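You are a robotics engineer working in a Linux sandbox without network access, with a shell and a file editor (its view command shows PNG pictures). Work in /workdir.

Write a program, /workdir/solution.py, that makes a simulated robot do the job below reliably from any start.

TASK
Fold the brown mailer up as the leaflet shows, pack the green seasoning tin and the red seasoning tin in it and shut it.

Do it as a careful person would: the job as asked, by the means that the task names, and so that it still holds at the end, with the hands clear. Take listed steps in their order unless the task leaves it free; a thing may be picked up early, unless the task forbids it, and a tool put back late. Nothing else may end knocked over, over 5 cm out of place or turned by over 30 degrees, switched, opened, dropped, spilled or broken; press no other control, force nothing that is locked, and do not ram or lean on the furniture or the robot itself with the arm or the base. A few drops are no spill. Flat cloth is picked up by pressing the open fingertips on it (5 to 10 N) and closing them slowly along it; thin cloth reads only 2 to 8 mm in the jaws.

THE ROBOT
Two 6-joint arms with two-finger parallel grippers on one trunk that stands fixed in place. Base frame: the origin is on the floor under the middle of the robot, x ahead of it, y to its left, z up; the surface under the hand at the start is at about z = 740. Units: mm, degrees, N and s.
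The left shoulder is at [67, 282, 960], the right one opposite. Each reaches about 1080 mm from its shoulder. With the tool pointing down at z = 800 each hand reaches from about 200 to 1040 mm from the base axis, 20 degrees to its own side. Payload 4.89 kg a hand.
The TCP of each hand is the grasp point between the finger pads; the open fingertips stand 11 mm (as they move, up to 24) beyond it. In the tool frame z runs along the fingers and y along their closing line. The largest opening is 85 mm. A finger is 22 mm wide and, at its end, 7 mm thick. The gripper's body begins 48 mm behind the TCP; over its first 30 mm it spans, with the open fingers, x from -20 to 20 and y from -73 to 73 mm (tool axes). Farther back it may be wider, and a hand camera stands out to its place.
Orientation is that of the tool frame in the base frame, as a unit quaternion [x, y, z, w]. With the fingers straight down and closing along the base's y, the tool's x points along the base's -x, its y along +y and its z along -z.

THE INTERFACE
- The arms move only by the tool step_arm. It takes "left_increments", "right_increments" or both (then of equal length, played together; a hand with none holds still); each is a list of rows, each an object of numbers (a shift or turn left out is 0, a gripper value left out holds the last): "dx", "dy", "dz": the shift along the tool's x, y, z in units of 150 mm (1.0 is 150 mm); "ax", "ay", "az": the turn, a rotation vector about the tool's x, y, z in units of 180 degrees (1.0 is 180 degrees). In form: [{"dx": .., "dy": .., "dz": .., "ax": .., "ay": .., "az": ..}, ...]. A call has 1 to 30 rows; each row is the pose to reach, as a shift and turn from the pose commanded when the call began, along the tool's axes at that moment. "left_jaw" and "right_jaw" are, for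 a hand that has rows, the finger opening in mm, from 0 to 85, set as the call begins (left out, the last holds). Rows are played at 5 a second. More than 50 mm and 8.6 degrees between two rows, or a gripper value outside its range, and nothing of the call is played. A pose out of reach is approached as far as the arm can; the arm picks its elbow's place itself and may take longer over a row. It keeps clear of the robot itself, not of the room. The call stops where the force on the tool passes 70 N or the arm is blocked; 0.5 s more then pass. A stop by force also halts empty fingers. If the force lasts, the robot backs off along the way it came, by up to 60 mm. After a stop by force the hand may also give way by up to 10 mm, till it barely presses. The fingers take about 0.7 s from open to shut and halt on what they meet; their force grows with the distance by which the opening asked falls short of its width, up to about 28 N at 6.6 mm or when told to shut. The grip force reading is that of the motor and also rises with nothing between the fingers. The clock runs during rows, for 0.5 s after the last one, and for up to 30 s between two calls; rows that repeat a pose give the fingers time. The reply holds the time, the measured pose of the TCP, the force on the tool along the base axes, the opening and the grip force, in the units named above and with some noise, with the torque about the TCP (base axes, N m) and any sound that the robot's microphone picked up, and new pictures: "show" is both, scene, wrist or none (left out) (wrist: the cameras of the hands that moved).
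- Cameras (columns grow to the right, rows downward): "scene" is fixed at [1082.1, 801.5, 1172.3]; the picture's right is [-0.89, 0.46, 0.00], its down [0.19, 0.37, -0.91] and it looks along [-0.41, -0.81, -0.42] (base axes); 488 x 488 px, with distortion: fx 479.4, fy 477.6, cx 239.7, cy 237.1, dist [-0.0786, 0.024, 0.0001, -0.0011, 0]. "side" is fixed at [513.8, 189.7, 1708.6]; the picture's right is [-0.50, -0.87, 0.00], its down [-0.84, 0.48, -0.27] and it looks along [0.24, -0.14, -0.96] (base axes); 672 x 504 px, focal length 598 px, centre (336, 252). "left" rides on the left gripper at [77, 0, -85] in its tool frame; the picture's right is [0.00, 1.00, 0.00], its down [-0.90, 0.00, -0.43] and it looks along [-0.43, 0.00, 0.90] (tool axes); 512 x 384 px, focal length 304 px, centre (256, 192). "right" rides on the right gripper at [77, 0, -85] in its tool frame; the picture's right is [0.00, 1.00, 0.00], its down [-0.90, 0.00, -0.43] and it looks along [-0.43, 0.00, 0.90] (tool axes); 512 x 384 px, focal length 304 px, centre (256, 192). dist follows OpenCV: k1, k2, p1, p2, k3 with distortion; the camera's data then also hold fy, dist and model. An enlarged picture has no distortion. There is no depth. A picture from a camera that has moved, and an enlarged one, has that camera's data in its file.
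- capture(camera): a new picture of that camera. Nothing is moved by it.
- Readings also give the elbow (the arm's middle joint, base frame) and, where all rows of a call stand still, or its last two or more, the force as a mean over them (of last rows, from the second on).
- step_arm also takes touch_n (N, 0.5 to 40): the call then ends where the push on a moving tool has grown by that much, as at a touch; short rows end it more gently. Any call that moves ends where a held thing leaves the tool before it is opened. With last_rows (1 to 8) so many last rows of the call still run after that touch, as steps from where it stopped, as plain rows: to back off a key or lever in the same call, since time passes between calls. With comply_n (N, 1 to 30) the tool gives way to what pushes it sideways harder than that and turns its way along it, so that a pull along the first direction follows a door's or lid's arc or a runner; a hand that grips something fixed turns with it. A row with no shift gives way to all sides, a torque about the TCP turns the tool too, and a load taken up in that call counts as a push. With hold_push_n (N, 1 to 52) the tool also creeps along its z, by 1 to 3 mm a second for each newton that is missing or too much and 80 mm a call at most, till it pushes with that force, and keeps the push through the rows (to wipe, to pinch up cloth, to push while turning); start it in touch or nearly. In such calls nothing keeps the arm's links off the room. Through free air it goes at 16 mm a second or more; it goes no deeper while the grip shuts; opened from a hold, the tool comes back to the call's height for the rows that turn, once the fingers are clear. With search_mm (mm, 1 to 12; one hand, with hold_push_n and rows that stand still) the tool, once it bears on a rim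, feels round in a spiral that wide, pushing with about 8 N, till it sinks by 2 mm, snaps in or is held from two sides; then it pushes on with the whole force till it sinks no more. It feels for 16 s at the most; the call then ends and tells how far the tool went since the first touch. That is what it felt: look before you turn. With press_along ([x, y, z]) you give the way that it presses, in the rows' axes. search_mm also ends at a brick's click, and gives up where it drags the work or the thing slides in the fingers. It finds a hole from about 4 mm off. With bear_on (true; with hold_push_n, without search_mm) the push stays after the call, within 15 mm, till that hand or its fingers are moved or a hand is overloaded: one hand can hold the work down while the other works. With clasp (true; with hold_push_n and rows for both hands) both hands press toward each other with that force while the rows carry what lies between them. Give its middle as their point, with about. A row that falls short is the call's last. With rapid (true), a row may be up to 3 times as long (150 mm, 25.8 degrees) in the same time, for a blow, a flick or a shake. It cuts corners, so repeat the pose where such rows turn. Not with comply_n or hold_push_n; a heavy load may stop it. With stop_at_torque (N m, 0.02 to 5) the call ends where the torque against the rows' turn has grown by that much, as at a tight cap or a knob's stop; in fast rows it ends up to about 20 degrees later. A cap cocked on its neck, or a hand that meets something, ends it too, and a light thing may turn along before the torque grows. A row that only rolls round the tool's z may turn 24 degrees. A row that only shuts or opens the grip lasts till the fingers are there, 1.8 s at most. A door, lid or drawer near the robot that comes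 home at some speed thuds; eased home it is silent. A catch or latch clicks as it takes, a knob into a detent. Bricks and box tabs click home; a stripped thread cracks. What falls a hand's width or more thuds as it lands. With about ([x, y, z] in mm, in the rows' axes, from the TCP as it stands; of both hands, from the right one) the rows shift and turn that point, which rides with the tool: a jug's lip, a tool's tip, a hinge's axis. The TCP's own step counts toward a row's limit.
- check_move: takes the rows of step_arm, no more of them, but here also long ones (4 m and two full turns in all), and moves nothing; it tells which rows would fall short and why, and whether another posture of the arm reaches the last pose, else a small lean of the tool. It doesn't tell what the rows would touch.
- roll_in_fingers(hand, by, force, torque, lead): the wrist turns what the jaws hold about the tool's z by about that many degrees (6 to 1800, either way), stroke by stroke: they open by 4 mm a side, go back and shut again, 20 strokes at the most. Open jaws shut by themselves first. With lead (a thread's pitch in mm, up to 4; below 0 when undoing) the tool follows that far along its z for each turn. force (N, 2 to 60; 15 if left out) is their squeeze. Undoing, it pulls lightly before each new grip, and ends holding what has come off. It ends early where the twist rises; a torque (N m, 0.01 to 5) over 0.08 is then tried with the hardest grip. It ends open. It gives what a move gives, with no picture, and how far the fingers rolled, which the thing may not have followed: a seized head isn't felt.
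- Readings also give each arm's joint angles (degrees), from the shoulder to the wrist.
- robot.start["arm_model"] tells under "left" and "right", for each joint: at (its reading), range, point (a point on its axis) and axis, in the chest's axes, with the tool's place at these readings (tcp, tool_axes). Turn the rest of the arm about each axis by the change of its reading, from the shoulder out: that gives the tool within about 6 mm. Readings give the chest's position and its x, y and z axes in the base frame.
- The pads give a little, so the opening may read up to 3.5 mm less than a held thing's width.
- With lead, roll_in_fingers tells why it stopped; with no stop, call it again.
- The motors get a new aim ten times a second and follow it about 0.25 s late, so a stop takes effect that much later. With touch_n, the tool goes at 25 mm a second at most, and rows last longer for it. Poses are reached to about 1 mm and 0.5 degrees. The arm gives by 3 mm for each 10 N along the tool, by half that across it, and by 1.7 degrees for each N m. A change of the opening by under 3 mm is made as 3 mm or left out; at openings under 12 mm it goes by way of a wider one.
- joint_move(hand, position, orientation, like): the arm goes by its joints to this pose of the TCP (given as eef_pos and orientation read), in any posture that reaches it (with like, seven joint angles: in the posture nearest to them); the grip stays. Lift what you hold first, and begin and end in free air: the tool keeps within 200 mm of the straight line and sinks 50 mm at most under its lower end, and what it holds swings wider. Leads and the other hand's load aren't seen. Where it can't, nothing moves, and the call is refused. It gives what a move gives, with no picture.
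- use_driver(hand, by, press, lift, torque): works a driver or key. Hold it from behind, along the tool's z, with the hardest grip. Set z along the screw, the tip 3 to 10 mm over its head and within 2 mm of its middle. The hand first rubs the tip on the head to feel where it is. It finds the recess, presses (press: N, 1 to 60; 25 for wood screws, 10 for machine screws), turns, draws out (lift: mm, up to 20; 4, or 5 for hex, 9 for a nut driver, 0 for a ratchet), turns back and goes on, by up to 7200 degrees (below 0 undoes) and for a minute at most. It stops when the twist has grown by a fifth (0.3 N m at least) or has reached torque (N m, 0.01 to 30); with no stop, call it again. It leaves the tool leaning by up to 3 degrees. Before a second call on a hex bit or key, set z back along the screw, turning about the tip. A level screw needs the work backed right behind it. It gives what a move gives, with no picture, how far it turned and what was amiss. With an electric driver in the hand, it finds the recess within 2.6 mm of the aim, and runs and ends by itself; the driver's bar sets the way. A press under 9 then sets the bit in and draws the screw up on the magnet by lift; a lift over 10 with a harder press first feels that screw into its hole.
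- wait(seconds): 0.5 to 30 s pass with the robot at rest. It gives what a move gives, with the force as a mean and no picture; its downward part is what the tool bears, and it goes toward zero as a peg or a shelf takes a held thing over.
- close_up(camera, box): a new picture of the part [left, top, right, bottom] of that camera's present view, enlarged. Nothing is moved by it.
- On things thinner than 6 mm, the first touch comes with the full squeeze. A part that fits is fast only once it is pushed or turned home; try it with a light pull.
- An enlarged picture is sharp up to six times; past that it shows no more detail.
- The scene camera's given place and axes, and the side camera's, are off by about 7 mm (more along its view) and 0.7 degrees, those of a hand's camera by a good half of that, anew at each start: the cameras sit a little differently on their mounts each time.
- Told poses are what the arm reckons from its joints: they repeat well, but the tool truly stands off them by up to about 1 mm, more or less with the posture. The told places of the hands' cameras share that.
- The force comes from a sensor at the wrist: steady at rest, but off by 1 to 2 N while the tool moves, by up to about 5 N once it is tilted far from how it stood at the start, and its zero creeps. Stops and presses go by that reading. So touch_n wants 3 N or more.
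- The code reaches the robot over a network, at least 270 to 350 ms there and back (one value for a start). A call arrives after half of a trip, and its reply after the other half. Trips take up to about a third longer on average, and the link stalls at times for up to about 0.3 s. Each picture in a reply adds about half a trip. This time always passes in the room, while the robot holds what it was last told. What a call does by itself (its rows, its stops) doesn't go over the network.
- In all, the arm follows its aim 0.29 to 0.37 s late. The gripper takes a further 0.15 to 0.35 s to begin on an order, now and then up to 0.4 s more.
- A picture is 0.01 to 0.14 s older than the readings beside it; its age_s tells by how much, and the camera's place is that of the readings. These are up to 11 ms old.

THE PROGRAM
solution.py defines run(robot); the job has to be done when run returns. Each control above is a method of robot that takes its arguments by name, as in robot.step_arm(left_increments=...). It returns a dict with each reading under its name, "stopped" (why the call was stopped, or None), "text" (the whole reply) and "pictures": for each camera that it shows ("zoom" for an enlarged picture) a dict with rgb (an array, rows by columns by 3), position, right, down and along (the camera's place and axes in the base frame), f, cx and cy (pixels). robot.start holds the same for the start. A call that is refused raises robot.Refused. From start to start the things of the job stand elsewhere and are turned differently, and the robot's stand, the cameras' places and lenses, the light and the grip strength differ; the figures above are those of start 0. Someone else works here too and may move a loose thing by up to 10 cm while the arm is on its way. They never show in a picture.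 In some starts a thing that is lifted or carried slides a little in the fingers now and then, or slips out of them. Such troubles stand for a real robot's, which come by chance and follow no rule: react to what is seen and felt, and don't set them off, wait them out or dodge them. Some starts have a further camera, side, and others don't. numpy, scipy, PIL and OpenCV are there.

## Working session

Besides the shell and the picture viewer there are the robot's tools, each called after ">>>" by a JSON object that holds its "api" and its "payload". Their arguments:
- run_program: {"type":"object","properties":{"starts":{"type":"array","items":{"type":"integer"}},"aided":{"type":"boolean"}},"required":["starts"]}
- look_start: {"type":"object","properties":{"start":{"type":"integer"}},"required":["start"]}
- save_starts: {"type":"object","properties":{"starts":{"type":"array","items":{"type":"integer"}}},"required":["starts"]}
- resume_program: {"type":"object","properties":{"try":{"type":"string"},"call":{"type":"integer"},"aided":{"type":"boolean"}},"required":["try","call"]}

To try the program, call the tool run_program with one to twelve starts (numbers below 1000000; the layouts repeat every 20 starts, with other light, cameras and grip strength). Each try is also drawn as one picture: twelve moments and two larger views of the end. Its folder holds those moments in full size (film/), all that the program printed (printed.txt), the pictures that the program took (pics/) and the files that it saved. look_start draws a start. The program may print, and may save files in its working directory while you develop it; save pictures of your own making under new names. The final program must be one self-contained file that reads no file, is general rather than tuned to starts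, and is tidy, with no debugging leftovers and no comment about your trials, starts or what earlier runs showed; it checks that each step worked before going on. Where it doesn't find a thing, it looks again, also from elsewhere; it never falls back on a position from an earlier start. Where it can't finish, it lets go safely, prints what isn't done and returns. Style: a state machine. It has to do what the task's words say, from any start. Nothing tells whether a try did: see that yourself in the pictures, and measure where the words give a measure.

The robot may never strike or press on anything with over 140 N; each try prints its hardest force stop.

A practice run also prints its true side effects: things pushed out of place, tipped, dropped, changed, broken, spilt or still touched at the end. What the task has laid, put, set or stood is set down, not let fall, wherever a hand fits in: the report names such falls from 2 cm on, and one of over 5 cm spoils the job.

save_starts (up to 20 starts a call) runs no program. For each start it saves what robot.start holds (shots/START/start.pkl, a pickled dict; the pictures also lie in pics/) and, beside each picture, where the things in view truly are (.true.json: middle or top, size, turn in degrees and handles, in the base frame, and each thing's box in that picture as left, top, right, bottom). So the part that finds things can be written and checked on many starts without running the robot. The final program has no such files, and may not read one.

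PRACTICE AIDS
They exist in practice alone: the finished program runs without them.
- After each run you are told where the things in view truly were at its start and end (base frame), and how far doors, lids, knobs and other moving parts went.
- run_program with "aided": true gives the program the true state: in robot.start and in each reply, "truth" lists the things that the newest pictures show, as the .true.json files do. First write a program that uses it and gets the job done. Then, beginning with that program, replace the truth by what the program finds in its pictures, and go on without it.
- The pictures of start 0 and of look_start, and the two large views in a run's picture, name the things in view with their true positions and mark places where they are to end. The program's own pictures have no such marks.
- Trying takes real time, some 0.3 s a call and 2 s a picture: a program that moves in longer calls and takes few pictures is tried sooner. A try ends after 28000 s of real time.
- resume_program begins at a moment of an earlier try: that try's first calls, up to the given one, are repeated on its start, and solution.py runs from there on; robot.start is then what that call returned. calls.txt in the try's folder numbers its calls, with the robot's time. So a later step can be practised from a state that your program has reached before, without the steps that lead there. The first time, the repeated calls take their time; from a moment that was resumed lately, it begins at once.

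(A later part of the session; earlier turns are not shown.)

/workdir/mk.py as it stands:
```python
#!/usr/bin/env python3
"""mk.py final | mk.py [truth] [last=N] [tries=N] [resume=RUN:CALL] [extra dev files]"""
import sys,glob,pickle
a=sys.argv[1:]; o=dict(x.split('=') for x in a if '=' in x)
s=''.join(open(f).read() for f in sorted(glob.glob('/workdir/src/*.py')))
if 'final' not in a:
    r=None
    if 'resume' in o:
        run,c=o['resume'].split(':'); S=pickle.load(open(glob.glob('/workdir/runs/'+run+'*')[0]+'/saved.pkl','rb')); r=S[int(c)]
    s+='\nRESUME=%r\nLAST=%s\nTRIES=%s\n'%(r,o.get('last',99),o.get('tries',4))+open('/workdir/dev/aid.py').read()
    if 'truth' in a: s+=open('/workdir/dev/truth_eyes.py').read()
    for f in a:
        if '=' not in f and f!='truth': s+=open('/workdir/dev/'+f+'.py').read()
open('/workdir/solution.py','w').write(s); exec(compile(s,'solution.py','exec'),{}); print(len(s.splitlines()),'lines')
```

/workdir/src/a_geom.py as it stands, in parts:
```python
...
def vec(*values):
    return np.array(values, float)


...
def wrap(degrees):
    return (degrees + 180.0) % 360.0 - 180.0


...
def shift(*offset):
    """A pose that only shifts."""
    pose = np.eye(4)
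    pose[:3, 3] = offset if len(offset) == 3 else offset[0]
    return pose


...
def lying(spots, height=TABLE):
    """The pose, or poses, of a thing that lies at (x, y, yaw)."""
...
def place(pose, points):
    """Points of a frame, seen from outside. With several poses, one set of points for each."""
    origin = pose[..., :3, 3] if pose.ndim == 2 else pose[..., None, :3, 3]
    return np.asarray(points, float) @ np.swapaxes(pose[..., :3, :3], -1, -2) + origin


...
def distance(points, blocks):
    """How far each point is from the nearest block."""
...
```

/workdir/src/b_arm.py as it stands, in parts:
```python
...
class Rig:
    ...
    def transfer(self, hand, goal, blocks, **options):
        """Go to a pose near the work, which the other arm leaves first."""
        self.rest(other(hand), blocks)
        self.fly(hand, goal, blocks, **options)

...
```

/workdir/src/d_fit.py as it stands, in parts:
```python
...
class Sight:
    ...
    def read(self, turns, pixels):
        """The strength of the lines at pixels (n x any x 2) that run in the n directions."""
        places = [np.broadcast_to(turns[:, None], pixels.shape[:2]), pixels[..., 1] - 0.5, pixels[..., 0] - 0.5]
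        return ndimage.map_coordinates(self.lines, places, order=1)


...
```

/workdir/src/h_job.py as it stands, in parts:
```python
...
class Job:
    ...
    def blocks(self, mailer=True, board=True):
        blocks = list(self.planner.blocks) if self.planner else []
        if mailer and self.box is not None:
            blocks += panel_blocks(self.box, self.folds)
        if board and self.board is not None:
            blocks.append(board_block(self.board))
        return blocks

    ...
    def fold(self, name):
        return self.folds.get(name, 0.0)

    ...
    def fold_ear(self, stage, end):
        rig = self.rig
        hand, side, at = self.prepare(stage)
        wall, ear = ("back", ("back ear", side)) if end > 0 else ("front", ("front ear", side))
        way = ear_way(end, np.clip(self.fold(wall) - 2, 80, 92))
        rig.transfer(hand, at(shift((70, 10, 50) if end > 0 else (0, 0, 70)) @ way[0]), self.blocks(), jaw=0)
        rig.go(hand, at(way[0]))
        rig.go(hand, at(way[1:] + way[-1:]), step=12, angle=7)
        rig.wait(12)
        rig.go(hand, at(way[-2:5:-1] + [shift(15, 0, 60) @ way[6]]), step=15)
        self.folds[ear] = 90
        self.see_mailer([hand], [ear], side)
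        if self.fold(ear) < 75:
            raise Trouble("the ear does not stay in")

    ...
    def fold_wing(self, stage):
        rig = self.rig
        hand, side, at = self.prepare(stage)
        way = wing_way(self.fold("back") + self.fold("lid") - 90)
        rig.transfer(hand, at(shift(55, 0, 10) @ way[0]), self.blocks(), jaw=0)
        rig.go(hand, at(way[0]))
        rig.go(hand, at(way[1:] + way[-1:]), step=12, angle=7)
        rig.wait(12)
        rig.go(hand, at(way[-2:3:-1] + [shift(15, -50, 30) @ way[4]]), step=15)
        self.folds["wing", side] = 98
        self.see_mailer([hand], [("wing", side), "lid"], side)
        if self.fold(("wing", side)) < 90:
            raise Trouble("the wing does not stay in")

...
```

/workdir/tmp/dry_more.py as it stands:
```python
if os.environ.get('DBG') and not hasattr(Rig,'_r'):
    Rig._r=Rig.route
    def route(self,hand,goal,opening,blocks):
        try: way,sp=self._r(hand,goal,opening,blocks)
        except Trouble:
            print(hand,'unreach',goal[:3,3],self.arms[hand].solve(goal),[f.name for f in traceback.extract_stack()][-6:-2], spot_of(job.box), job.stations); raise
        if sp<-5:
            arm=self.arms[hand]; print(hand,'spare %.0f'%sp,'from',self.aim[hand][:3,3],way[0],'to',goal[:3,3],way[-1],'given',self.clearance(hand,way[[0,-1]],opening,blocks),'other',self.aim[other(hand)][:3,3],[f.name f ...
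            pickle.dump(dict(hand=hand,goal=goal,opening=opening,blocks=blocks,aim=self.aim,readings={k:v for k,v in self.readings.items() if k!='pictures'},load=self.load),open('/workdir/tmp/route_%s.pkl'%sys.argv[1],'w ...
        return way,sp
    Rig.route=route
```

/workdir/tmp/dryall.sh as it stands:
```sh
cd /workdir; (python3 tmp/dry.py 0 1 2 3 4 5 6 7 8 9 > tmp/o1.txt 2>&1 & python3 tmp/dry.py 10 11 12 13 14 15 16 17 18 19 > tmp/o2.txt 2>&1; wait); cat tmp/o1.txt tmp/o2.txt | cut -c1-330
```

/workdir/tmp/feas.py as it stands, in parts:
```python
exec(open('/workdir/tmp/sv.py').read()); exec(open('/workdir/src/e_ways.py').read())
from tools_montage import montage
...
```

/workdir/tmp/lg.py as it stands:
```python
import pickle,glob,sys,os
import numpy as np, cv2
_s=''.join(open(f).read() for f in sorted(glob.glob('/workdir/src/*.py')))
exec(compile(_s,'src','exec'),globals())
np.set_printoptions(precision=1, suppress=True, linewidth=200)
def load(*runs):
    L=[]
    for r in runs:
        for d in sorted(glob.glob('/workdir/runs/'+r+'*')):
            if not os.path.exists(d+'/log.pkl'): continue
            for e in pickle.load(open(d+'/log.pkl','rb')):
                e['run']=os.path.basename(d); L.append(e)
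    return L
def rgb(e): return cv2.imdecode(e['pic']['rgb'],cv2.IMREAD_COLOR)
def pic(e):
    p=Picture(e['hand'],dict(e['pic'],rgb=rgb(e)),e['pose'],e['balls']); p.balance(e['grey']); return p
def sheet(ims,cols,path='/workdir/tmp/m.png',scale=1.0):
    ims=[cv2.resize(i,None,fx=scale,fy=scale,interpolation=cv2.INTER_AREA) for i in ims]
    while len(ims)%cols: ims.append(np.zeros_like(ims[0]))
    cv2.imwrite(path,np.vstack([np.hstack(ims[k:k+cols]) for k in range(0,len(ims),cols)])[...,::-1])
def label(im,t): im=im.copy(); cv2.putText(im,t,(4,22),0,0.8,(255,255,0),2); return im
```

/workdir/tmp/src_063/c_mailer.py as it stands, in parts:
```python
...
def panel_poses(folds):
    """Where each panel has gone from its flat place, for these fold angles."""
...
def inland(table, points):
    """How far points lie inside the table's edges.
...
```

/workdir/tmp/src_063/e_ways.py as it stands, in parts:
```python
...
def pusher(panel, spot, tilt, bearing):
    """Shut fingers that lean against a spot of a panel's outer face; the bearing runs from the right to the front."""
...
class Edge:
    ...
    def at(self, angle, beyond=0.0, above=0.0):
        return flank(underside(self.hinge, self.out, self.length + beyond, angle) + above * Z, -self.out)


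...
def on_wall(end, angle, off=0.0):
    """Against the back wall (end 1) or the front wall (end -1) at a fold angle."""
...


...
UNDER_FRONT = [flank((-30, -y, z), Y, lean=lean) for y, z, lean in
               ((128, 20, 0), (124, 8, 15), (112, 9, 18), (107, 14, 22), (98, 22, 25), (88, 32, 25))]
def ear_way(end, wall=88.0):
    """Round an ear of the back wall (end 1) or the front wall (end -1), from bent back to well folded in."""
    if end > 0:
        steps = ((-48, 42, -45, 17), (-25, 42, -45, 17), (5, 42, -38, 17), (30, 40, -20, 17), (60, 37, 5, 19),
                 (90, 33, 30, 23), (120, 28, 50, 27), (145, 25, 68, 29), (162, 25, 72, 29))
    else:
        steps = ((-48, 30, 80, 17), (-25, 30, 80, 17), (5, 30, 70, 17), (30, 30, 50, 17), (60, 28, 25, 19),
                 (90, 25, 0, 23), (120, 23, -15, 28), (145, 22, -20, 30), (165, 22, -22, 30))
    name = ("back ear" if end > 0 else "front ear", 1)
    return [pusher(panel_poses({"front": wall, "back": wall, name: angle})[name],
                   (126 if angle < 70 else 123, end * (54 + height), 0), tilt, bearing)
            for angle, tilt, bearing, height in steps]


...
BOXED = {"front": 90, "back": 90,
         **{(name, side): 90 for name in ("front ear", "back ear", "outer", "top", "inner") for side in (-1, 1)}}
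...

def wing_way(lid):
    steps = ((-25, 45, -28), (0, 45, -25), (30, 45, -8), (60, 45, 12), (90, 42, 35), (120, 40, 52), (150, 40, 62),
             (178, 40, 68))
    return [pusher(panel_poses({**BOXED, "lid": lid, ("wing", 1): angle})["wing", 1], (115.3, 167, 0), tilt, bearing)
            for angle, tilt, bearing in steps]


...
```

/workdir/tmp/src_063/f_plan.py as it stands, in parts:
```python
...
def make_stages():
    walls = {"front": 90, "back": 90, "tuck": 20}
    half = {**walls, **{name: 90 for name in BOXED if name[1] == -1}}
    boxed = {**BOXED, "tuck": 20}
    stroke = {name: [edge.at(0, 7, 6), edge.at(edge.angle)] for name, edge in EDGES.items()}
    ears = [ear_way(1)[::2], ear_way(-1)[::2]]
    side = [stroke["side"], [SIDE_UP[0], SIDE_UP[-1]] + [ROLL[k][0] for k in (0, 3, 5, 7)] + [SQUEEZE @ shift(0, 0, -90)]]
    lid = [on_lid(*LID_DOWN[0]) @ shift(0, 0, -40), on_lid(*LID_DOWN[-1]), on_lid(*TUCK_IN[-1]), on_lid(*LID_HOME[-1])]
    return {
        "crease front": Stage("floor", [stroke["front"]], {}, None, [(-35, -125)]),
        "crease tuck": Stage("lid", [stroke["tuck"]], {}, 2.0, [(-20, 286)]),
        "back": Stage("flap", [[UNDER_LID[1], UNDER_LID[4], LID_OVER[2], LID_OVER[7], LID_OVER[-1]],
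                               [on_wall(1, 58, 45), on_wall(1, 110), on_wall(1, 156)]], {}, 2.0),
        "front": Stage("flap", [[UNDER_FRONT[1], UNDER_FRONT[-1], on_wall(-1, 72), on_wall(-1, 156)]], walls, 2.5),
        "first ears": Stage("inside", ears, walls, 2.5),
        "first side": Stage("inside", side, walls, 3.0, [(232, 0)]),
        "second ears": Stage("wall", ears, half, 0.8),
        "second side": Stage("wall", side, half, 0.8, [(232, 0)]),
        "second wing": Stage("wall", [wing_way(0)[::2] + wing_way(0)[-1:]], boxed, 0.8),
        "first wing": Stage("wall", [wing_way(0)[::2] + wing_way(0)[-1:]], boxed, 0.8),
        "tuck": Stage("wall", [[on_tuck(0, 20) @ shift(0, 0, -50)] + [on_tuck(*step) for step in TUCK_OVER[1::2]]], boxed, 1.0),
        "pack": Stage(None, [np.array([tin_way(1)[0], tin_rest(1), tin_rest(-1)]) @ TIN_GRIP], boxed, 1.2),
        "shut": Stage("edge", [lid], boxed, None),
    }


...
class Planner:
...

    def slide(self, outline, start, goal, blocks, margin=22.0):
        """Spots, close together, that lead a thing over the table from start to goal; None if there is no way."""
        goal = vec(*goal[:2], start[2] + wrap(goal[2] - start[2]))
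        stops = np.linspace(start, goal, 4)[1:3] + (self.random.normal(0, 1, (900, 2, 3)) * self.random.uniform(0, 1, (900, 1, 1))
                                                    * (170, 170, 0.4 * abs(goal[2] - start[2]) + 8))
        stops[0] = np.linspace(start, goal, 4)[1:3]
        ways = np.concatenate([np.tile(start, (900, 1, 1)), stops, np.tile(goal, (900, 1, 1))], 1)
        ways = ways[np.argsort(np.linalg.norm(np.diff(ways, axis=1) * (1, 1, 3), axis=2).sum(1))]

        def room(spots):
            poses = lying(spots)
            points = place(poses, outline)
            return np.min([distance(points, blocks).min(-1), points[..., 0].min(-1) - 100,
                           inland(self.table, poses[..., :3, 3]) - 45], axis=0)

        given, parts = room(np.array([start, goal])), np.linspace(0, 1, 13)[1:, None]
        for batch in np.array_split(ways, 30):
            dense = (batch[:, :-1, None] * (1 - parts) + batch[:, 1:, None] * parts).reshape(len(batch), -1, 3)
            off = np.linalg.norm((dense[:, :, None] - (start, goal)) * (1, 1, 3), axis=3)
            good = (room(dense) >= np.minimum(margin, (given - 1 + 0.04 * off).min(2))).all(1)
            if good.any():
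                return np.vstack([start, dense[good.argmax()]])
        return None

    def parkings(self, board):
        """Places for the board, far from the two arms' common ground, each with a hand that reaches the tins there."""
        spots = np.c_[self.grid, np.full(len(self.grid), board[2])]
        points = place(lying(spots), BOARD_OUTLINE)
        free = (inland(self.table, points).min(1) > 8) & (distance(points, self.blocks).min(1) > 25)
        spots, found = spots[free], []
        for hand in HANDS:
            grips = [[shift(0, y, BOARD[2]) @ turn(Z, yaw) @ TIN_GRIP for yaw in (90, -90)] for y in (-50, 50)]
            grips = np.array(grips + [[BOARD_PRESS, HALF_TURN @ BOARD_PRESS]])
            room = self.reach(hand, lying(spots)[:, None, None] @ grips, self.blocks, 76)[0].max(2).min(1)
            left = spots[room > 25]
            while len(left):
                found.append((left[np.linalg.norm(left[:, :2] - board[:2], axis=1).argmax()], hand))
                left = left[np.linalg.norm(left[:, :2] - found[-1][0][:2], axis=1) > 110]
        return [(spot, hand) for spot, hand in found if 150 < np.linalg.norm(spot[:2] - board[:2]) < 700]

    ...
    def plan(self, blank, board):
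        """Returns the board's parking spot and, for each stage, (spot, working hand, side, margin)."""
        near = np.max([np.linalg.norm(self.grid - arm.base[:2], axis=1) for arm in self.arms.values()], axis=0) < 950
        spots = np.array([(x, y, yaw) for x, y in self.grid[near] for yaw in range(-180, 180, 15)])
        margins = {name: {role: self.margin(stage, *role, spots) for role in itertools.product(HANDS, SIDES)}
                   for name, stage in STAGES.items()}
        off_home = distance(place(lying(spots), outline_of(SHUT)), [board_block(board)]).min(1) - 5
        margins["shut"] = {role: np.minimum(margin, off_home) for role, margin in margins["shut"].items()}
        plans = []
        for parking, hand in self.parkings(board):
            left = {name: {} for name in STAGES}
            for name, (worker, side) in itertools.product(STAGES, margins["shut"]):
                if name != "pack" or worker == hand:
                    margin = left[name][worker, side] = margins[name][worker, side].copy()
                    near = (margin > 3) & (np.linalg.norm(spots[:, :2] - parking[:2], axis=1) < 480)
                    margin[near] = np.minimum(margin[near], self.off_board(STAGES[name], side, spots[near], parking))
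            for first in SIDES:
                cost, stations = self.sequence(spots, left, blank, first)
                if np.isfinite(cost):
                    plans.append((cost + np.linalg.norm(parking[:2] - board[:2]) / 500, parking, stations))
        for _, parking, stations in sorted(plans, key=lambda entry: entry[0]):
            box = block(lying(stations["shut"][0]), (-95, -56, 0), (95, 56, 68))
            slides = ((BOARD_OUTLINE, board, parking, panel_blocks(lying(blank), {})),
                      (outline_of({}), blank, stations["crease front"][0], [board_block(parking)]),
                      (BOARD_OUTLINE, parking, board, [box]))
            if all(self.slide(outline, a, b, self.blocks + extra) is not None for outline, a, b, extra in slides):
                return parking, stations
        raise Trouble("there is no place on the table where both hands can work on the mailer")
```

```bash
cd /workdir && python3 - <<'EOF'
s=open('src/f_plan.py').read()
a=s.index("    def slide(self, outline"); b=s.index("    def parkings(self, board):")
s=s[:a]+'''    def slide(self, outline, start, goal, blocks, margins=(22, 16, 10, 4)):
        """Spots, close together, that lead a thing over the table from start to goal; None if there is no way."""
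        goal = vec(*goal[:2], start[2] + wrap(goal[2] - start[2]))

        def room(spots):
            poses = lying(spots)
            points = place(poses, outline)
            return np.min([distance(points, blocks).min(-1), points[..., 0].min(-1) - 100,
                           inland(self.table, poses[..., :3, 3]) - 45], axis=0)

        given, parts = room(np.array([start, goal])), np.linspace(0, 1, 13)[1:, None]
        for margin in margins:
            ways = np.tile(np.linspace(start, goal, 4), (900, 1, 1))
            amounts = self.random.uniform(0, 1, (899, 1, 1)) * (190, 190, 0.4 * abs(goal[2] - start[2]) + 20)
            ways[1:, 1:3] += self.random.normal(0, 1, (899, 2, 3)) * amounts
            ways = ways[np.argsort(np.linalg.norm(np.diff(ways, axis=1) * (1, 1, 3), axis=2).sum(1))]
            for batch in np.array_split(ways, 30):
                dense = (batch[:, :-1, None] * (1 - parts) + batch[:, 1:, None] * parts).reshape(len(batch), -1, 3)
                off = np.linalg.norm((dense[:, :, None] - (start, goal)) * (1, 1, 3), axis=3)
                good = (room(dense) >= np.minimum(margin, (given - 1 + 0.04 * off).min(2))).all(1)
                if good.any():
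                    return np.vstack([start, dense[good.argmax()]])
        return None

'''+s[b:]
s=s.replace("if all(self.slide(outline, a, b, self.blocks + extra) is not None for outline, a, b, extra in slides):","if all(self.slide(shape, a, b, self.blocks + more, [26]) is not None for shape, a, b, more in slides):")
s=s.replace("ears = [ear_way(1)[::2], ear_way(-1)[::2]]","ears, wing = [ear_way(1), ear_way(-1)], [wing_way(0)]")
s=s.replace("[wing_way(0)[::2] + wing_way(0)[-1:]]","wing")
open('src/f_plan.py','w').write(s)
s=open('src/e_ways.py').read()
s=s.replace('''    return [pusher(panel_poses({"front": wall, "back": wall, name: angle})[name],
                   (126 if angle < 70 else 123, end * (54 + height), 0), tilt, bearing)
            for angle, tilt, bearing, height in steps]
''','''    way = [pusher(panel_poses({"front": wall, "back": wall, name: angle})[name],
                  (126 if angle < 70 else 123, end * (54 + height), 0), tilt, bearing)
           for angle, tilt, bearing, height in steps]
    return [shift((70, 10, 50) if end > 0 else (0, 0, 70)) @ way[0]] + way
''')
s=s.replace('''    return [pusher(panel_poses({**BOXED, "lid": lid, ("wing", 1): angle})["wing", 1], (115.3, 167, 0), tilt, bearing)
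            for angle, tilt, bearing in steps]
''','''    way = [pusher(panel_poses({**BOXED, "lid": lid, ("wing", 1): angle})["wing", 1], (115.3, 167, 0), tilt, bearing)
           for angle, tilt, bearing in steps]
    return [shift(55, 0, 10) @ way[0]] + way
''')
s=s.replace('''def wing_way(lid):
''','''def wing_way(lid):
    """Round a wing of the standing lid."""
''')
open('src/e_ways.py','w').write(s)
s=open('src/h_job.py').read()
s=s.replace('''        way = ear_way(end, np.clip(self.fold(wall) - 2, 80, 92))
        rig.transfer(hand, at(shift((70, 10, 50) if end > 0 else (0, 0, 70)) @ way[0]), self.blocks(), jaw=0)
''','''        entry, *way = ear_way(end, np.clip(self.fold(wall) - 2, 80, 92))
        rig.transfer(hand, at(entry), self.blocks(), jaw=0)
''')
s=s.replace('''        way = wing_way(self.fold("back") + self.fold("lid") - 90)
        rig.transfer(hand, at(shift(55, 0, 10) @ way[0]), self.blocks(), jaw=0)
''','''        entry, *way = wing_way(self.fold("back") + self.fold("lid") - 90)
        rig.transfer(hand, at(entry), self.blocks(), jaw=0)
''')
open('src/h_job.py','w').write(s)
EOF
OMP_NUM_THREADS=1 DBG=1 timeout 570 bash tmp/dryall.sh
```

```text
0 27s calls 398 pics 65 rows 3722 []
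1 21s calls 402 pics 65 rows 3831 []
2 24s calls 391 pics 63 rows 3894 []
3 27s calls 471 pics 75 rows 4756 []
4 25s calls 402 pics 65 rows 3897 []
5 29s calls 383 pics 63 rows 3665 ["right arms -11 ['run', 'fold_front']", "right arms -9 ['see_mailer', 'look']"]
6 18s calls 436 pics 71 rows 4310 []
7 33s calls 405 pics 65 rows 3860 []
8 27s calls 379 pics 63 rows 3548 []
9 21s calls 393 pics 63 rows 3784 []
10 34s calls 398 pics 65 rows 3934 []
11 24s calls 407 pics 67 rows 3894 []
12 29s calls 388 pics 63 rows 3766 []
13 24s calls 374 pics 59 rows 3548 []
14 19s calls 400 pics 65 rows 3854 []
15 30s calls 393 pics 63 rows 3779 []
16 24s calls 417 pics 67 rows 3986 []
17 33s calls 403 pics 65 rows 3871 []
18 22s calls 402 pics 67 rows 3830 []
19 26s calls 411 pics 67 rows 3960 []
```

```bash
cd /workdir && python3 - <<'EOF'
s=open('src/f_plan.py').read()
s=s.replace('''[[UNDER_FRONT[1], UNDER_FRONT[-1], on_wall(-1, 72), on_wall(-1, 156)]], walls, 2.5),''','''[[UNDER_FRONT[1], UNDER_FRONT[-1], on_wall(-1, 72), on_wall(-1, 156),
                                 shift(60 * Z) @ on_wall(-1, 72, 12)]], walls, 2.5),''')
open('src/f_plan.py','w').write(s)
EOF
OMP_NUM_THREADS=1 DBG=1 python3 tmp/dry.py 5 && ./mk.py truth tries=3 && rm -rf tmp/src_065 && cp -r src tmp/src_065
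```

```text
5 35s calls 388 pics 63 rows 3776 []
2040 lines
```

>>> {"api": "run_program", "payload": {"starts": [0,1,2,3,6,9,13,15], "aided": true}}

```text
start 0: the program ran to its end; ended at 1314 s after 552 calls; force stops 0; side effects: tin board was pushed out of place; picture: runs/065_start0/film.png
truly, at the start (base frame, mm): brown mailer middle [785.0, 201.0, 741.0], turned -154.0 degrees; seasoning tin middle [675.0, -125.0, 756.0], turned 93.0 degrees; brown mailer inside top [786.0, 197.0, 743.0], turned -154.0 degrees; seasoning tin middle [576.0, -129.0, 756.0], turned 93.0 degrees; brown mailer right front ear middle [646.0, 227.0, 741.0], turned to -0.0 degrees (shut 90.0, open 0.0); brown mailer front wall middle [747.0, 277.0, 741.0], turned to 0.0 degrees (shut 90.0, open 0.0); brown mailer right wall top middle [641.0, 131.0, 741.0], turned to 0.0 degrees (shut 90.0, open 0.0); brown mailer right inner wall middle [610.0, 116.0, 741.0], turned to 0.0 degrees (shut 90.0, open 0.0); brown mailer right outer wall middle [672.0, 146.0, 741.0], turned to -0.0 degrees (shut 90.0, open 0.0); prep board middle [625.0, -127.0, 743.0], turned 93.0 degrees; brown mailer right back ear middle [719.0, 75.0, 741.0], turned to 0.0 degrees (shut 90.0, open 0.0); brown mailer left front ear middle [850.0, 326.0, 741.0], turned to -0.0 degrees (shut 90.0, open 0.0); brown mailer back wall middle [822.0, 124.0, 741.0], turned to -0.0 degrees (shut 90.0, open 0.0); brown mailer left outer wall middle [897.0, 255.0, 741.0], turned to -0.0 degrees (shut 90.0, open 0.0); brown mailer right lid wing middle [764.0, 2.0, 741.0], turned to 0.0 degrees (shut 90.0, open 0.0)
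truly, at the end (base frame, mm): brown mailer middle [515.0, -37.0, 742.0], turned -87.0 degrees; seasoning tin middle [748.0, -391.0, 756.0], turned 93.0 degrees; brown mailer inside top [519.0, -37.0, 743.0], turned -87.0 degrees; seasoning tin middle [649.0, -397.0, 756.0], turned 93.0 degrees; brown mailer right outer wall middle [523.0, -162.0, 742.0], turned to 0.0 degrees (shut 90.0, open 0.0); brown mailer front wall middle [430.0, -42.0, 742.0], turned to 0.1 degrees (shut 90.0, open 0.0); brown mailer back wall middle [601.0, -32.0, 742.0], turned to -0.0 degrees (shut 90.0, open 0.0); brown mailer right front ear middle [438.0, -155.0, 742.0], turned to 0.0 degrees (shut 90.0, open 0.0); brown mailer right back ear middle [606.0, -146.0, 742.0], turned to 0.0 degrees (shut 90.0, open 0.0); brown mailer right wall top middle [525.0, -196.0, 742.0], turned to 0.0 degrees (shut 90.0, open 0.0); brown mailer right inner wall middle [527.0, -231.0, 742.0], turned to -0.0 degrees (shut 90.0, open 0.0); brown mailer left outer wall middle [508.0, 88.0, 742.0], turned to 0.1 degrees (shut 90.0, open 0.0); brown mailer lid middle [684.0, -27.0, 742.0], turned to 0.0 degrees (shut 90.0, open 0.0); brown mailer left front ear middle [425.0, 72.0, 742.0], turned to 0.1 degrees (shut 90.0, open 0.0); brown mailer left back ear middle [593.0, 82.0, 742.0], turned to 0.0 degrees (shut 90.0, open 0.0); brown mailer right lid wing middle [691.0, -132.0, 742.0], turned to 0.0 degrees (shut 90.0, open 0.0)
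truly, parts that move: brown mailer right front ear turns from 90 (shut) to 0 (open) degrees: -0 at the start, -0 to -0 on the way, 0 at the end; brown mailer front wall turns from 90 (shut) to 0 (open) degrees: 0 at the start, 0 to 0.1 on the way, 0.1 at the end; brown mailer right wall top turns from 90 (shut) to 0 (open) degrees: 0 at the start, 0 to 0 on the way, 0 at the end; brown mailer right inner wall turns from 90 (shut) to 0 (open) degrees: 0 at the start, 0 to 0 on the way, -0 at the end; brown mailer right outer wall turns from 90 (shut) to 0 (open) degrees: -0 at the start, -0 to 0.1 on the way, 0 at the end; brown mailer right back ear turns from 90 (shut) to 0 (open) degrees: 0 at the start, 0 to 0 on the way, 0 at the end; brown mailer left front ear turns from 90 (shut) to 0 (open) degrees: -0 at the start, -0 to 0.1 on the way, 0.1 at the end; brown mailer back wall turns from 90 (shut) to 0 (open) degrees: -0 at the start, -0 to -0 on the way, -0 at the end
  park [ 700. -400.   93.] (525,-25,-60)l-36 l-36 l-36 l-36 r+31 r+36 l-36 (650,75,-105)l-42 l-51 r+65 l-50 r+65 l-29
  #19 87s 785,201,-154 
  #39 150s 785,201,-154 
  #214 571s 510,-35,-89 
trouble (calibrate the cameras on the blank): the mailer does not get to its place
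  #383 956s 512,-36,-88 
trouble (calibrate the cameras on the blank): the mailer does not get to its place
  #552 1357s 515,-37,-87 
trouble (calibrate the cameras on the blank): the mailer does not get to its place
NOT DONE

start 1: the program ran to its end; ended at 1292 s after 458 calls; force stops 6, the hardest at 112 N; side effects: tin board was pushed out of place; gift box left inner is still touched; picture: runs/065_start1/film.png
truly, at the start (base frame, mm): brown mailer middle [430.0, 621.0, 741.0], turned -57.0 degrees; seasoning tin middle [484.0, 333.0, 756.0], turned -120.0 degrees; brown mailer inside top [433.0, 623.0, 743.0], turned -57.0 degrees; seasoning tin middle [571.0, 284.0, 756.0], turned -120.0 degrees; brown mailer left inner wall middle [324.0, 784.0, 741.0], turned to 0.0 degrees (shut 90.0, open 0.0); brown mailer left wall top middle [342.0, 755.0, 741.0], turned to 0.0 degrees (shut 90.0, open 0.0); brown mailer left outer wall middle [361.0, 726.0, 741.0], turned to -0.0 degrees (shut 90.0, open 0.0); brown mailer left front ear middle [297.0, 670.0, 741.0], turned to -0.0 degrees (shut 90.0, open 0.0); brown mailer left back ear middle [438.0, 762.0, 741.0], turned to 0.0 degrees (shut 90.0, open 0.0); brown mailer left lid wing middle [514.0, 802.0, 741.0], turned to 0.0 degrees (shut 90.0, open 0.0); brown mailer front wall middle [358.0, 574.0, 741.0], turned to 0.0 degrees (shut 90.0, open 0.0); brown mailer back wall middle [502.0, 668.0, 741.0], turned to -0.0 degrees (shut 90.0, open 0.0); brown mailer lid middle [572.0, 714.0, 741.0], turned to -0.0 degrees (shut 90.0, open 0.0); prep board middle [527.0, 309.0, 743.0], turned -120.0 degrees; brown mailer right front ear middle [422.0, 480.0, 741.0], turned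 to -0.0 degrees (shut 90.0, open 0.0); brown mailer right outer wall middle [498.0, 516.0, 741.0], turned to -0.0 degrees (shut 90.0, open 0.0)
truly, at the end (base frame, mm): brown mailer middle [604.0, 167.0, 741.0], turned -80.0 degrees; seasoning tin middle [784.0, 154.0, 756.0], turned -120.0 degrees; brown mailer inside top [608.0, 167.0, 743.0], turned -80.0 degrees; seasoning tin middle [870.0, 104.0, 756.0], turned -120.0 degrees; brown mailer left inner wall middle [587.0, 263.0, 803.0], turned to 70.0 degrees (shut 90.0, open 0.0); brown mailer left front ear middle [558.0, 249.0, 772.0], turned to 92.4 degrees (shut 90.0, open 0.0); brown mailer left wall top middle [581.0, 294.0, 796.0], turned to 49.0 degrees (shut 90.0, open 0.0); brown mailer left lid wing middle [624.0, 252.0, 858.0], turned to 93.9 degrees (shut 90.0, open 0.0); brown mailer left outer wall middle [584.0, 277.0, 767.0], turned to 54.2 degrees (shut 90.0, open 0.0); brown mailer front wall middle [551.0, 157.0, 773.0], turned to 89.2 degrees (shut 90.0, open 0.0); brown mailer lid middle [661.0, 177.0, 857.0], turned to -0.6 degrees (shut 90.0, open 0.0); brown mailer back wall middle [658.0, 176.0, 773.0], turned to 88.4 degrees (shut 90.0, open 0.0); brown mailer tuck flap middle [655.0, 176.0, 936.0], turned to 19.4 degrees (shut 90.0, open 0.0); brown mailer right wall top middle [620.0, 78.0, 804.0], turned to 93.6 degrees (shut 90.0, open 0.0); brown mailer right inner wall middle [620.0, 82.0, 773.0], turned to 85.7 degrees (shut 90.0, open 0.0); brown mailer right outer wall middle [621.0, 74.0, 773.0], turned to 89.6 degrees (shut 90.0, open 0.0)
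truly, parts that move: brown mailer left inner wall turns from 90 (shut) to 0 (open) degrees: 0 at the start, 0 to 101.5 on the way, 70 at the end; brown mailer left wall top turns from 90 (shut) to 0 (open) degrees: 0 at the start, 0 to 99.1 on the way, 49 at the end; brown mailer left outer wall turns from 90 (shut) to 0 (open) degrees: -0 at the start, -0.2 to 90.5 on the way, 54.2 at the end; brown mailer left front ear turns from 90 (shut) to 0 (open) degrees: -0 at the start, -30.9 to 160.3 on the way, 92.4 at the end; brown mailer left back ear turns from 90 (shut) to 0 (open) degrees: 0 at the start, -37.8 to 160.7 on the way, 94.4 at the end; brown mailer left lid wing turns from 90 (shut) to 0 (open) degrees: 0 at the start, -0.9 to 161.3 on the way, 93.9 at the end; brown mailer front wall turns from 90 (shut) to 0 (open) degrees: 0 at the start, 0 to 149.2 on the way, 89.2 at the end; brown mailer back wall turns from 90 (shut) to 0 (open) degrees: -0 at the start, -0 to 150.5 on the way, 88.4 at the end
5)r-55 l-32 l-24 l-51 (450,350,-75)r+24 r+40 (550,150,-75)l-22 l-43 l-43 r+43 l-43 (400,150,-75)l+43 l-32
  #19 83s 430,621,-57 
  #28 113s 430,621,-57 
  #70 217s 393,267,-44 
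  #93 284s 395,268,-44 fr=17
  #121 366s 394,268,-44 tu=18
  #151 470s 394,268,-44 ba=90 be-=-19 be+=-19
  #164 522s 397,269,-45 fr=89 fe-=-15 fe+=-15
  #287 836s 449,351,-73 ba=74 be+=92
  #295 883s 450,352,-73 fr=78 fe+=92
  #318 971s 450,352,-73 fr=89 ba=90 i+=22
  #339 1046s 449,351,-73 fe+=90 be+=90 o+=90 t+=92 i+=87
  #366 1180s 551,152,-76 be-=95
  #375 1243s 551,152,-75 fe-=95
  #386 1297s 551,151,-75 t-=16 i-=4
  #408 1400s 550,152,-75 fe-=89 be-=89 o-=89 t-=72 i-=100
  #416 1472s 548,150,-75 ba=88 t-=57 i-=59 w-=94
  !! 430 stopped in row 6 (left hand): the force on the tool passed its limit at 102 N (the readings are from after the stop); the commanded pose is now the measured one
  !! 432 stopped in row 3 (left hand): the force on the tool passed its limit at 86 N (the readings are from after the stop); the commanded pose is now the measured one
  #432 1523s 547,149,-75 o-=52
trouble (fold the other wing in): the left hand was stopped: stopped in row 3 (left hand): the force on the tool passed its limit at 86 N (the readings are from after the stop); the commanded pose is now the measured one
  !! 443 stopped in row 6 (left hand): the force on the tool passed its limit at 108 N (the readings are from after the stop); the commanded pose is now the measured one
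  !! 446 stopped in row 3 (left hand): the force on the tool passed its limit at 86 N (the readings are from after the stop); the commanded pose is now the measured one
  #446 1557s 565,155,-76 be-=93 t-=51 i-=65
trouble (fold the other wing in): the left hand was stopped: stopped in row 3 (left hand): the force on the tool passed its limit at 86 N (the readings are from after the stop); the commanded pose is now the measured one
  !! 455 stopped in row 6 (left hand): the force on the tool passed its limit at 109 N (the readings are from after the stop); the commanded pose is now the measured one
  !! 458 stopped in row 3 (left hand): the force on the tool passed its limit at 112 N (the readings are from after the stop); the commanded pose is now the measured one
  #458 1589s 585,162,-76 
trouble (fold the other wing in): the left hand was stopped: stopped in row 3 (left hand): the force on the tool passed its limit at 112 N (the readings are from after the stop); the commanded pose is now the measured one
NOT DONE

start 2: the program ran to its end; ended at 1088 s after 387 calls; force stops 2, the hardest at 88 N; side effects: tin board was pushed out of place; picture: runs/065_start2/film.png
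truly, at the start (base frame, mm): brown mailer middle [793.0, 154.0, 741.0], turned -136.0 degrees; seasoning tin middle [683.0, -209.0, 756.0], turned 17.0 degrees; brown mailer inside top [796.0, 151.0, 743.0], turned -136.0 degrees; seasoning tin middle [654.0, -113.0, 756.0], turned 17.0 degrees; brown mailer left front ear middle [816.0, 294.0, 741.0], turned to -0.0 degrees (shut 90.0, open 0.0); prep board middle [669.0, -161.0, 743.0], turned 17.0 degrees; brown mailer front wall middle [734.0, 216.0, 741.0], turned to 0.0 degrees (shut 90.0, open 0.0); brown mailer left outer wall middle [883.0, 241.0, 741.0], turned to -0.0 degrees (shut 90.0, open 0.0); brown mailer left wall top middle [908.0, 265.0, 741.0], turned to 0.0 degrees (shut 90.0, open 0.0); brown mailer left inner wall middle [933.0, 289.0, 741.0], turned to 0.0 degrees (shut 90.0, open 0.0); brown mailer right front ear middle [653.0, 136.0, 741.0], turned to -0.0 degrees (shut 90.0, open 0.0); brown mailer right inner wall middle [653.0, 20.0, 741.0], turned to 0.0 degrees (shut 90.0, open 0.0); brown mailer left back ear middle [933.0, 173.0, 741.0], turned to 0.0 degrees (shut 90.0, open 0.0); brown mailer right outer wall middle [703.0, 67.0, 741.0], turned to -0.0 degrees (shut 90.0, open 0.0); brown mailer right wall top middle [678.0, 43.0, 741.0], turned to 0.0 degrees (shut 90.0, open 0.0); brown mailer back wall middle [852.0, 93.0, 741.0], turned to -0.0 degrees (shut 90.0, open 0.0)
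truly, at the end (base frame, mm): brown mailer middle [674.0, 44.0, 741.0], turned -125.0 degrees; seasoning tin middle [850.0, -528.0, 756.0], turned 18.0 degrees; brown mailer inside top [677.0, 42.0, 743.0], turned -125.0 degrees; seasoning tin middle [820.0, -432.0, 756.0], turned 18.0 degrees; brown mailer right front ear middle [594.0, -16.0, 772.0], turned to 77.4 degrees (shut 90.0, open 0.0); brown mailer right inner wall middle [588.0, -80.0, 795.0], turned to 42.8 degrees (shut 90.0, open 0.0); brown mailer right lid wing middle [666.0, -79.0, 857.0], turned to 0.2 degrees (shut 90.0, open 0.0); brown mailer right back ear middle [649.0, -49.0, 774.0], turned to 89.0 degrees (shut 90.0, open 0.0); brown mailer right outer wall middle [603.0, -58.0, 750.0], turned to 15.5 degrees (shut 90.0, open 0.0); brown mailer right wall top middle [585.0, -84.0, 761.0], turned to 44.0 degrees (shut 90.0, open 0.0); brown mailer front wall middle [629.0, 75.0, 773.0], turned to 88.8 degrees (shut 90.0, open 0.0); brown mailer lid middle [726.0, 8.0, 857.0], turned to 0.5 degrees (shut 90.0, open 0.0); brown mailer back wall middle [720.0, 11.0, 773.0], turned to 85.1 degrees (shut 90.0, open 0.0); brown mailer tuck flap middle [723.0, 9.0, 936.0], turned to 19.8 degrees (shut 90.0, open 0.0); brown mailer left front ear middle [690.0, 171.0, 771.0], turned to -13.1 degrees (shut 90.0, open 0.0); brown mailer left lid wing middle [786.0, 94.0, 857.0], turned to 0.0 degrees (shut 90.0, open 0.0)
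truly, parts that move: brown mailer left front ear turns from 90 (shut) to 0 (open) degrees: -0 at the start, -28.2 to 0.1 on the way, -13.1 at the end; brown mailer front wall turns from 90 (shut) to 0 (open) degrees: 0 at the start, 0 to 148.6 on the way, 88.8 at the end; brown mailer left outer wall turns from 90 (shut) to 0 (open) degrees: -0 at the start, -0 to 0.1 on the way, 0 at the end; brown mailer left wall top turns from 90 (shut) to 0 (open) degrees: 0 at the start, 0 to 0 on the way, 0 at the end; brown mailer left inner wall turns from 90 (shut) to 0 (open) degrees: 0 at the start, 0 to 0 on the way, -0 at the end; brown mailer right front ear turns from 90 (shut) to 0 (open) degrees: -0 at the start, -28.2 to 151.5 on the way, 77.4 at the end; brown mailer right inner wall turns from 90 (shut) to 0 (open) degrees: 0 at the start, 0 to 95.3 on the way, 42.8 at the end; brown mailer left back ear turns from 90 (shut) to 0 (open) degrees: 0 at the start, -29.5 to 0.1 on the way, -13.9 at the end
  park [ 825. -475.   17.] (600,-25,-135)l-33 r-33 r-18 l-28 r+65 r+46 (500,-75,-120)l-38 l-47 l-47 (675,100,-120)r+51 l-51 r+51 r+38
  #20 85s 793,154,-136 
  #31 119s 793,154,-136 
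  #78 243s 609,-23,-131 
  #99 302s 610,-24,-131 fr=13
  #127 384s 610,-24,-131 tu=18
  #229 656s 599,-24,-132 ba=89 be-=-14 be+=-14
  #258 750s 601,-26,-133 fr=89 fe-=-13 fe+=-13
  #284 853s 602,-27,-133 ba=75 be+=91
  #292 900s 602,-27,-133 fr=78 fe+=90
  #317 996s 603,-26,-133 fr=89 ba=89 t+=15 i+=3
  #337 1072s 602,-26,-134 o+=89 t+=76 i+=95
  !! 348 stopped in row 6 (left hand): the force on the tool passed its limit at 88 N (the readings are from after the stop); the commanded pose is now the measured one
  !! 351 stopped in row 4 (left hand): the force on the tool passed its limit at 83 N (the readings are from after the stop); the commanded pose is now the measured one
  #351 1116s 600,-26,-134 o+=52 t+=56 i+=56
trouble (fold the second back ear in): the left hand was stopped: stopped in row 4 (left hand): the force on the tool passed its limit at 83 N (the readings are from after the stop); the commanded pose is now the measured one
  #371 1167s 627,-6,-122 o+=43
trouble (fold the second back ear in): the left hand missed its hold
  #387 1212s 678,40,-124 fr=79 fe+=76 be+=84 o+=16 t+=44 i+=42
trouble (fold the second back ear in): the left hand missed its hold
NOT DONE

start 3: the program ran to its end; ended at 1832 s after 643 calls; force stops 0; side effects: tin board was pushed out of place; gift box right side is still touched; gift box right roll is still touched; picture: runs/065_start3/film.png
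truly, at the start (base frame, mm): brown mailer middle [361.0, 694.0, 741.0], turned -97.0 degrees; seasoning tin middle [381.0, 298.0, 756.0], turned 31.0 degrees; brown mailer inside top [365.0, 693.0, 743.0], turned -97.0 degrees; seasoning tin middle [330.0, 384.0, 756.0], turned 31.0 degrees; brown mailer left front ear middle [291.0, 817.0, 741.0], turned to -0.0 degrees (shut 90.0, open 0.0); brown mailer left inner wall middle [384.0, 887.0, 741.0], turned to 0.0 degrees (shut 90.0, open 0.0); brown mailer left wall top middle [380.0, 853.0, 741.0], turned to 0.0 degrees (shut 90.0, open 0.0); brown mailer left outer wall middle [376.0, 818.0, 741.0], turned to -0.0 degrees (shut 90.0, open 0.0); brown mailer front wall middle [276.0, 704.0, 741.0], turned to 0.0 degrees (shut 90.0, open 0.0); brown mailer left back ear middle [458.0, 797.0, 741.0], turned to 0.0 degrees (shut 90.0, open 0.0); brown mailer right front ear middle [263.0, 591.0, 741.0], turned to -0.0 degrees (shut 90.0, open 0.0); brown mailer back wall middle [446.0, 684.0, 741.0], turned to -0.0 degrees (shut 90.0, open 0.0); prep board middle [356.0, 341.0, 743.0], turned 31.0 degrees
truly, at the end (base frame, mm): brown mailer middle [514.0, 194.0, 741.0], turned -120.0 degrees; seasoning tin middle [498.0, 158.0, 752.0], turned 149.0 degrees; brown mailer inside top [517.0, 192.0, 743.0], turned -120.0 degrees; seasoning tin middle [535.0, 222.0, 752.0], turned 149.0 degrees; brown mailer right wall top middle [468.0, 117.0, 804.0], turned to 93.5 degrees (shut 90.0, open 0.0); brown mailer right lid wing middle [470.0, 126.0, 816.0], turned to 93.2 degrees (shut 90.0, open 0.0); brown mailer right outer wall middle [466.0, 114.0, 773.0], turned to 90.4 degrees (shut 90.0, open 0.0);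 brown mailer right inner wall middle [470.0, 120.0, 773.0], turned to 85.9 degrees (shut 90.0, open 0.0); brown mailer tuck flap middle [463.0, 224.0, 856.0], turned to 55.3 degrees (shut 90.0, open 0.0); brown mailer lid middle [522.0, 189.0, 835.0], turned to 53.6 degrees (shut 90.0, open 0.0); brown mailer front wall middle [468.0, 221.0, 773.0], turned to 91.0 degrees (shut 90.0, open 0.0); brown mailer back wall middle [560.0, 167.0, 773.0], turned to 91.0 degrees (shut 90.0, open 0.0); brown mailer left lid wing middle [551.0, 263.0, 816.0], turned to 98.0 degrees (shut 90.0, open 0.0); brown mailer left wall top middle [559.0, 272.0, 804.0], turned to 93.2 degrees (shut 90.0, open 0.0); brown mailer left outer wall middle [561.0, 274.0, 773.0], turned to 89.6 degrees (shut 90.0, open 0.0); prep board middle [722.0, 249.0, 743.0], turned 31.0 degrees
truly, parts that move: brown mailer left front ear turns from 90 (shut) to 0 (open) degrees: -0 at the start, -27.8 to 155 on the way, 89.5 at the end; brown mailer left inner wall turns from 90 (shut) to 0 (open) degrees: 0 at the start, 0 to 134 on the way, 86.1 at the end; brown mailer left wall top turns from 90 (shut) to 0 (open) degrees: 0 at the start, 0 to 94.9 on the way, 93.2 at the end; brown mailer left outer wall turns from 90 (shut) to 0 (open) degrees: -0 at the start, -0.1 to 90.5 on the way, 89.6 at the end; brown mailer front wall turns from 90 (shut) to 0 (open) degrees: 0 at the start, 0 to 148.4 on the way, 91 at the end; brown mailer left back ear turns from 90 (shut) to 0 (open) degrees: 0 at the start, -37.5 to 156.9 on the way, 89.5 at the end; brown mailer right front ear turns from 90 (shut) to 0 (open) degrees: -0 at the start, -27.8 to 160.5 on the way, 90.1 at the end; brown mailer back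 wall turns from 90 (shut) to 0 (open) degrees: -0 at the start, -0 to 150.4 on the way, 91 at the end
  park [725. 250.  31.] (350,200,-45)l-34 l-36 l-36 (550,200,-60)r+28 l-14 l-34 (500,200,-75)r+24 (425,225,-30)r+37 (500,200,-120)r+35 l-29 r+35 l+36 l-24
  #22 85s 361,694,-97 
  #32 117s 361,694,-97 
  #94 277s 343,192,-49 
  #114 334s 347,195,-50 fr=13
  #141 410s 344,194,-50 tu=18
  #170 510s 344,193,-50 ba=90 be-=-18 be+=-18
  #221 655s 551,206,-56 fr=89 ba=81 fe-=-13 fe+=-13
  #246 759s 552,206,-56 ba=74 be-=94
  #255 812s 552,206,-56 fr=77 fe-=92
  #277 904s 553,206,-56 fr=89 ba=90 i-=22
  #298 985s 552,207,-55 fe-=90 be-=90 o-=90 t-=93 i-=86
  #345 1169s 501,200,-75 be+=96
  #353 1234s 502,200,-75 fe+=95
  #401 1403s 424,222,-31 i+=24
  #421 1501s 426,222,-29 fe+=90 be+=90 o+=90 t+=93 i+=86
  #462 1681s 500,199,-119 w+=93
  #492 1845s 506,200,-119 w-=98 t+=95
  #522 1973s 509,195,-119 li=-21 tu=69
  #553 2056s 512,194,-119 
  #575 2108s 512,194,-119 
  #605 2197s 512,194,-119 li=54 tu=55
trouble (shut the lid): the lid is not shut
  #624 2269s 513,194,-119 
trouble (shut the lid): the lid is not shut
  #643 2338s 514,194,-119 
trouble (shut the lid): the lid is not shut
NOT DONE

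start 6: the program ran to its end; ended at 1552 s after 553 calls; force stops 1, the hardest at 70 N; side effects: none; picture: runs/065_start6/film.png
truly, at the start (base frame, mm): brown mailer middle [388.0, 637.0, 741.0], turned -77.0 degrees; seasoning tin middle [518.0, 251.0, 756.0], turned 1.0 degrees; brown mailer inside top [392.0, 638.0, 743.0], turned -77.0 degrees; seasoning tin middle [516.0, 351.0, 756.0], turned 1.0 degrees; brown mailer left inner wall middle [344.0, 826.0, 741.0], turned to 0.0 degrees (shut 90.0, open 0.0); brown mailer left wall top middle [352.0, 792.0, 741.0], turned to 0.0 degrees (shut 90.0, open 0.0); brown mailer left front ear middle [281.0, 728.0, 741.0], turned to -0.0 degrees (shut 90.0, open 0.0); brown mailer left outer wall middle [360.0, 758.0, 741.0], turned to -0.0 degrees (shut 90.0, open 0.0); prep board middle [517.0, 301.0, 743.0], turned 1.0 degrees; brown mailer left back ear middle [444.0, 767.0, 741.0], turned to 0.0 degrees (shut 90.0, open 0.0); brown mailer front wall middle [305.0, 617.0, 741.0], turned to 0.0 degrees (shut 90.0, open 0.0)
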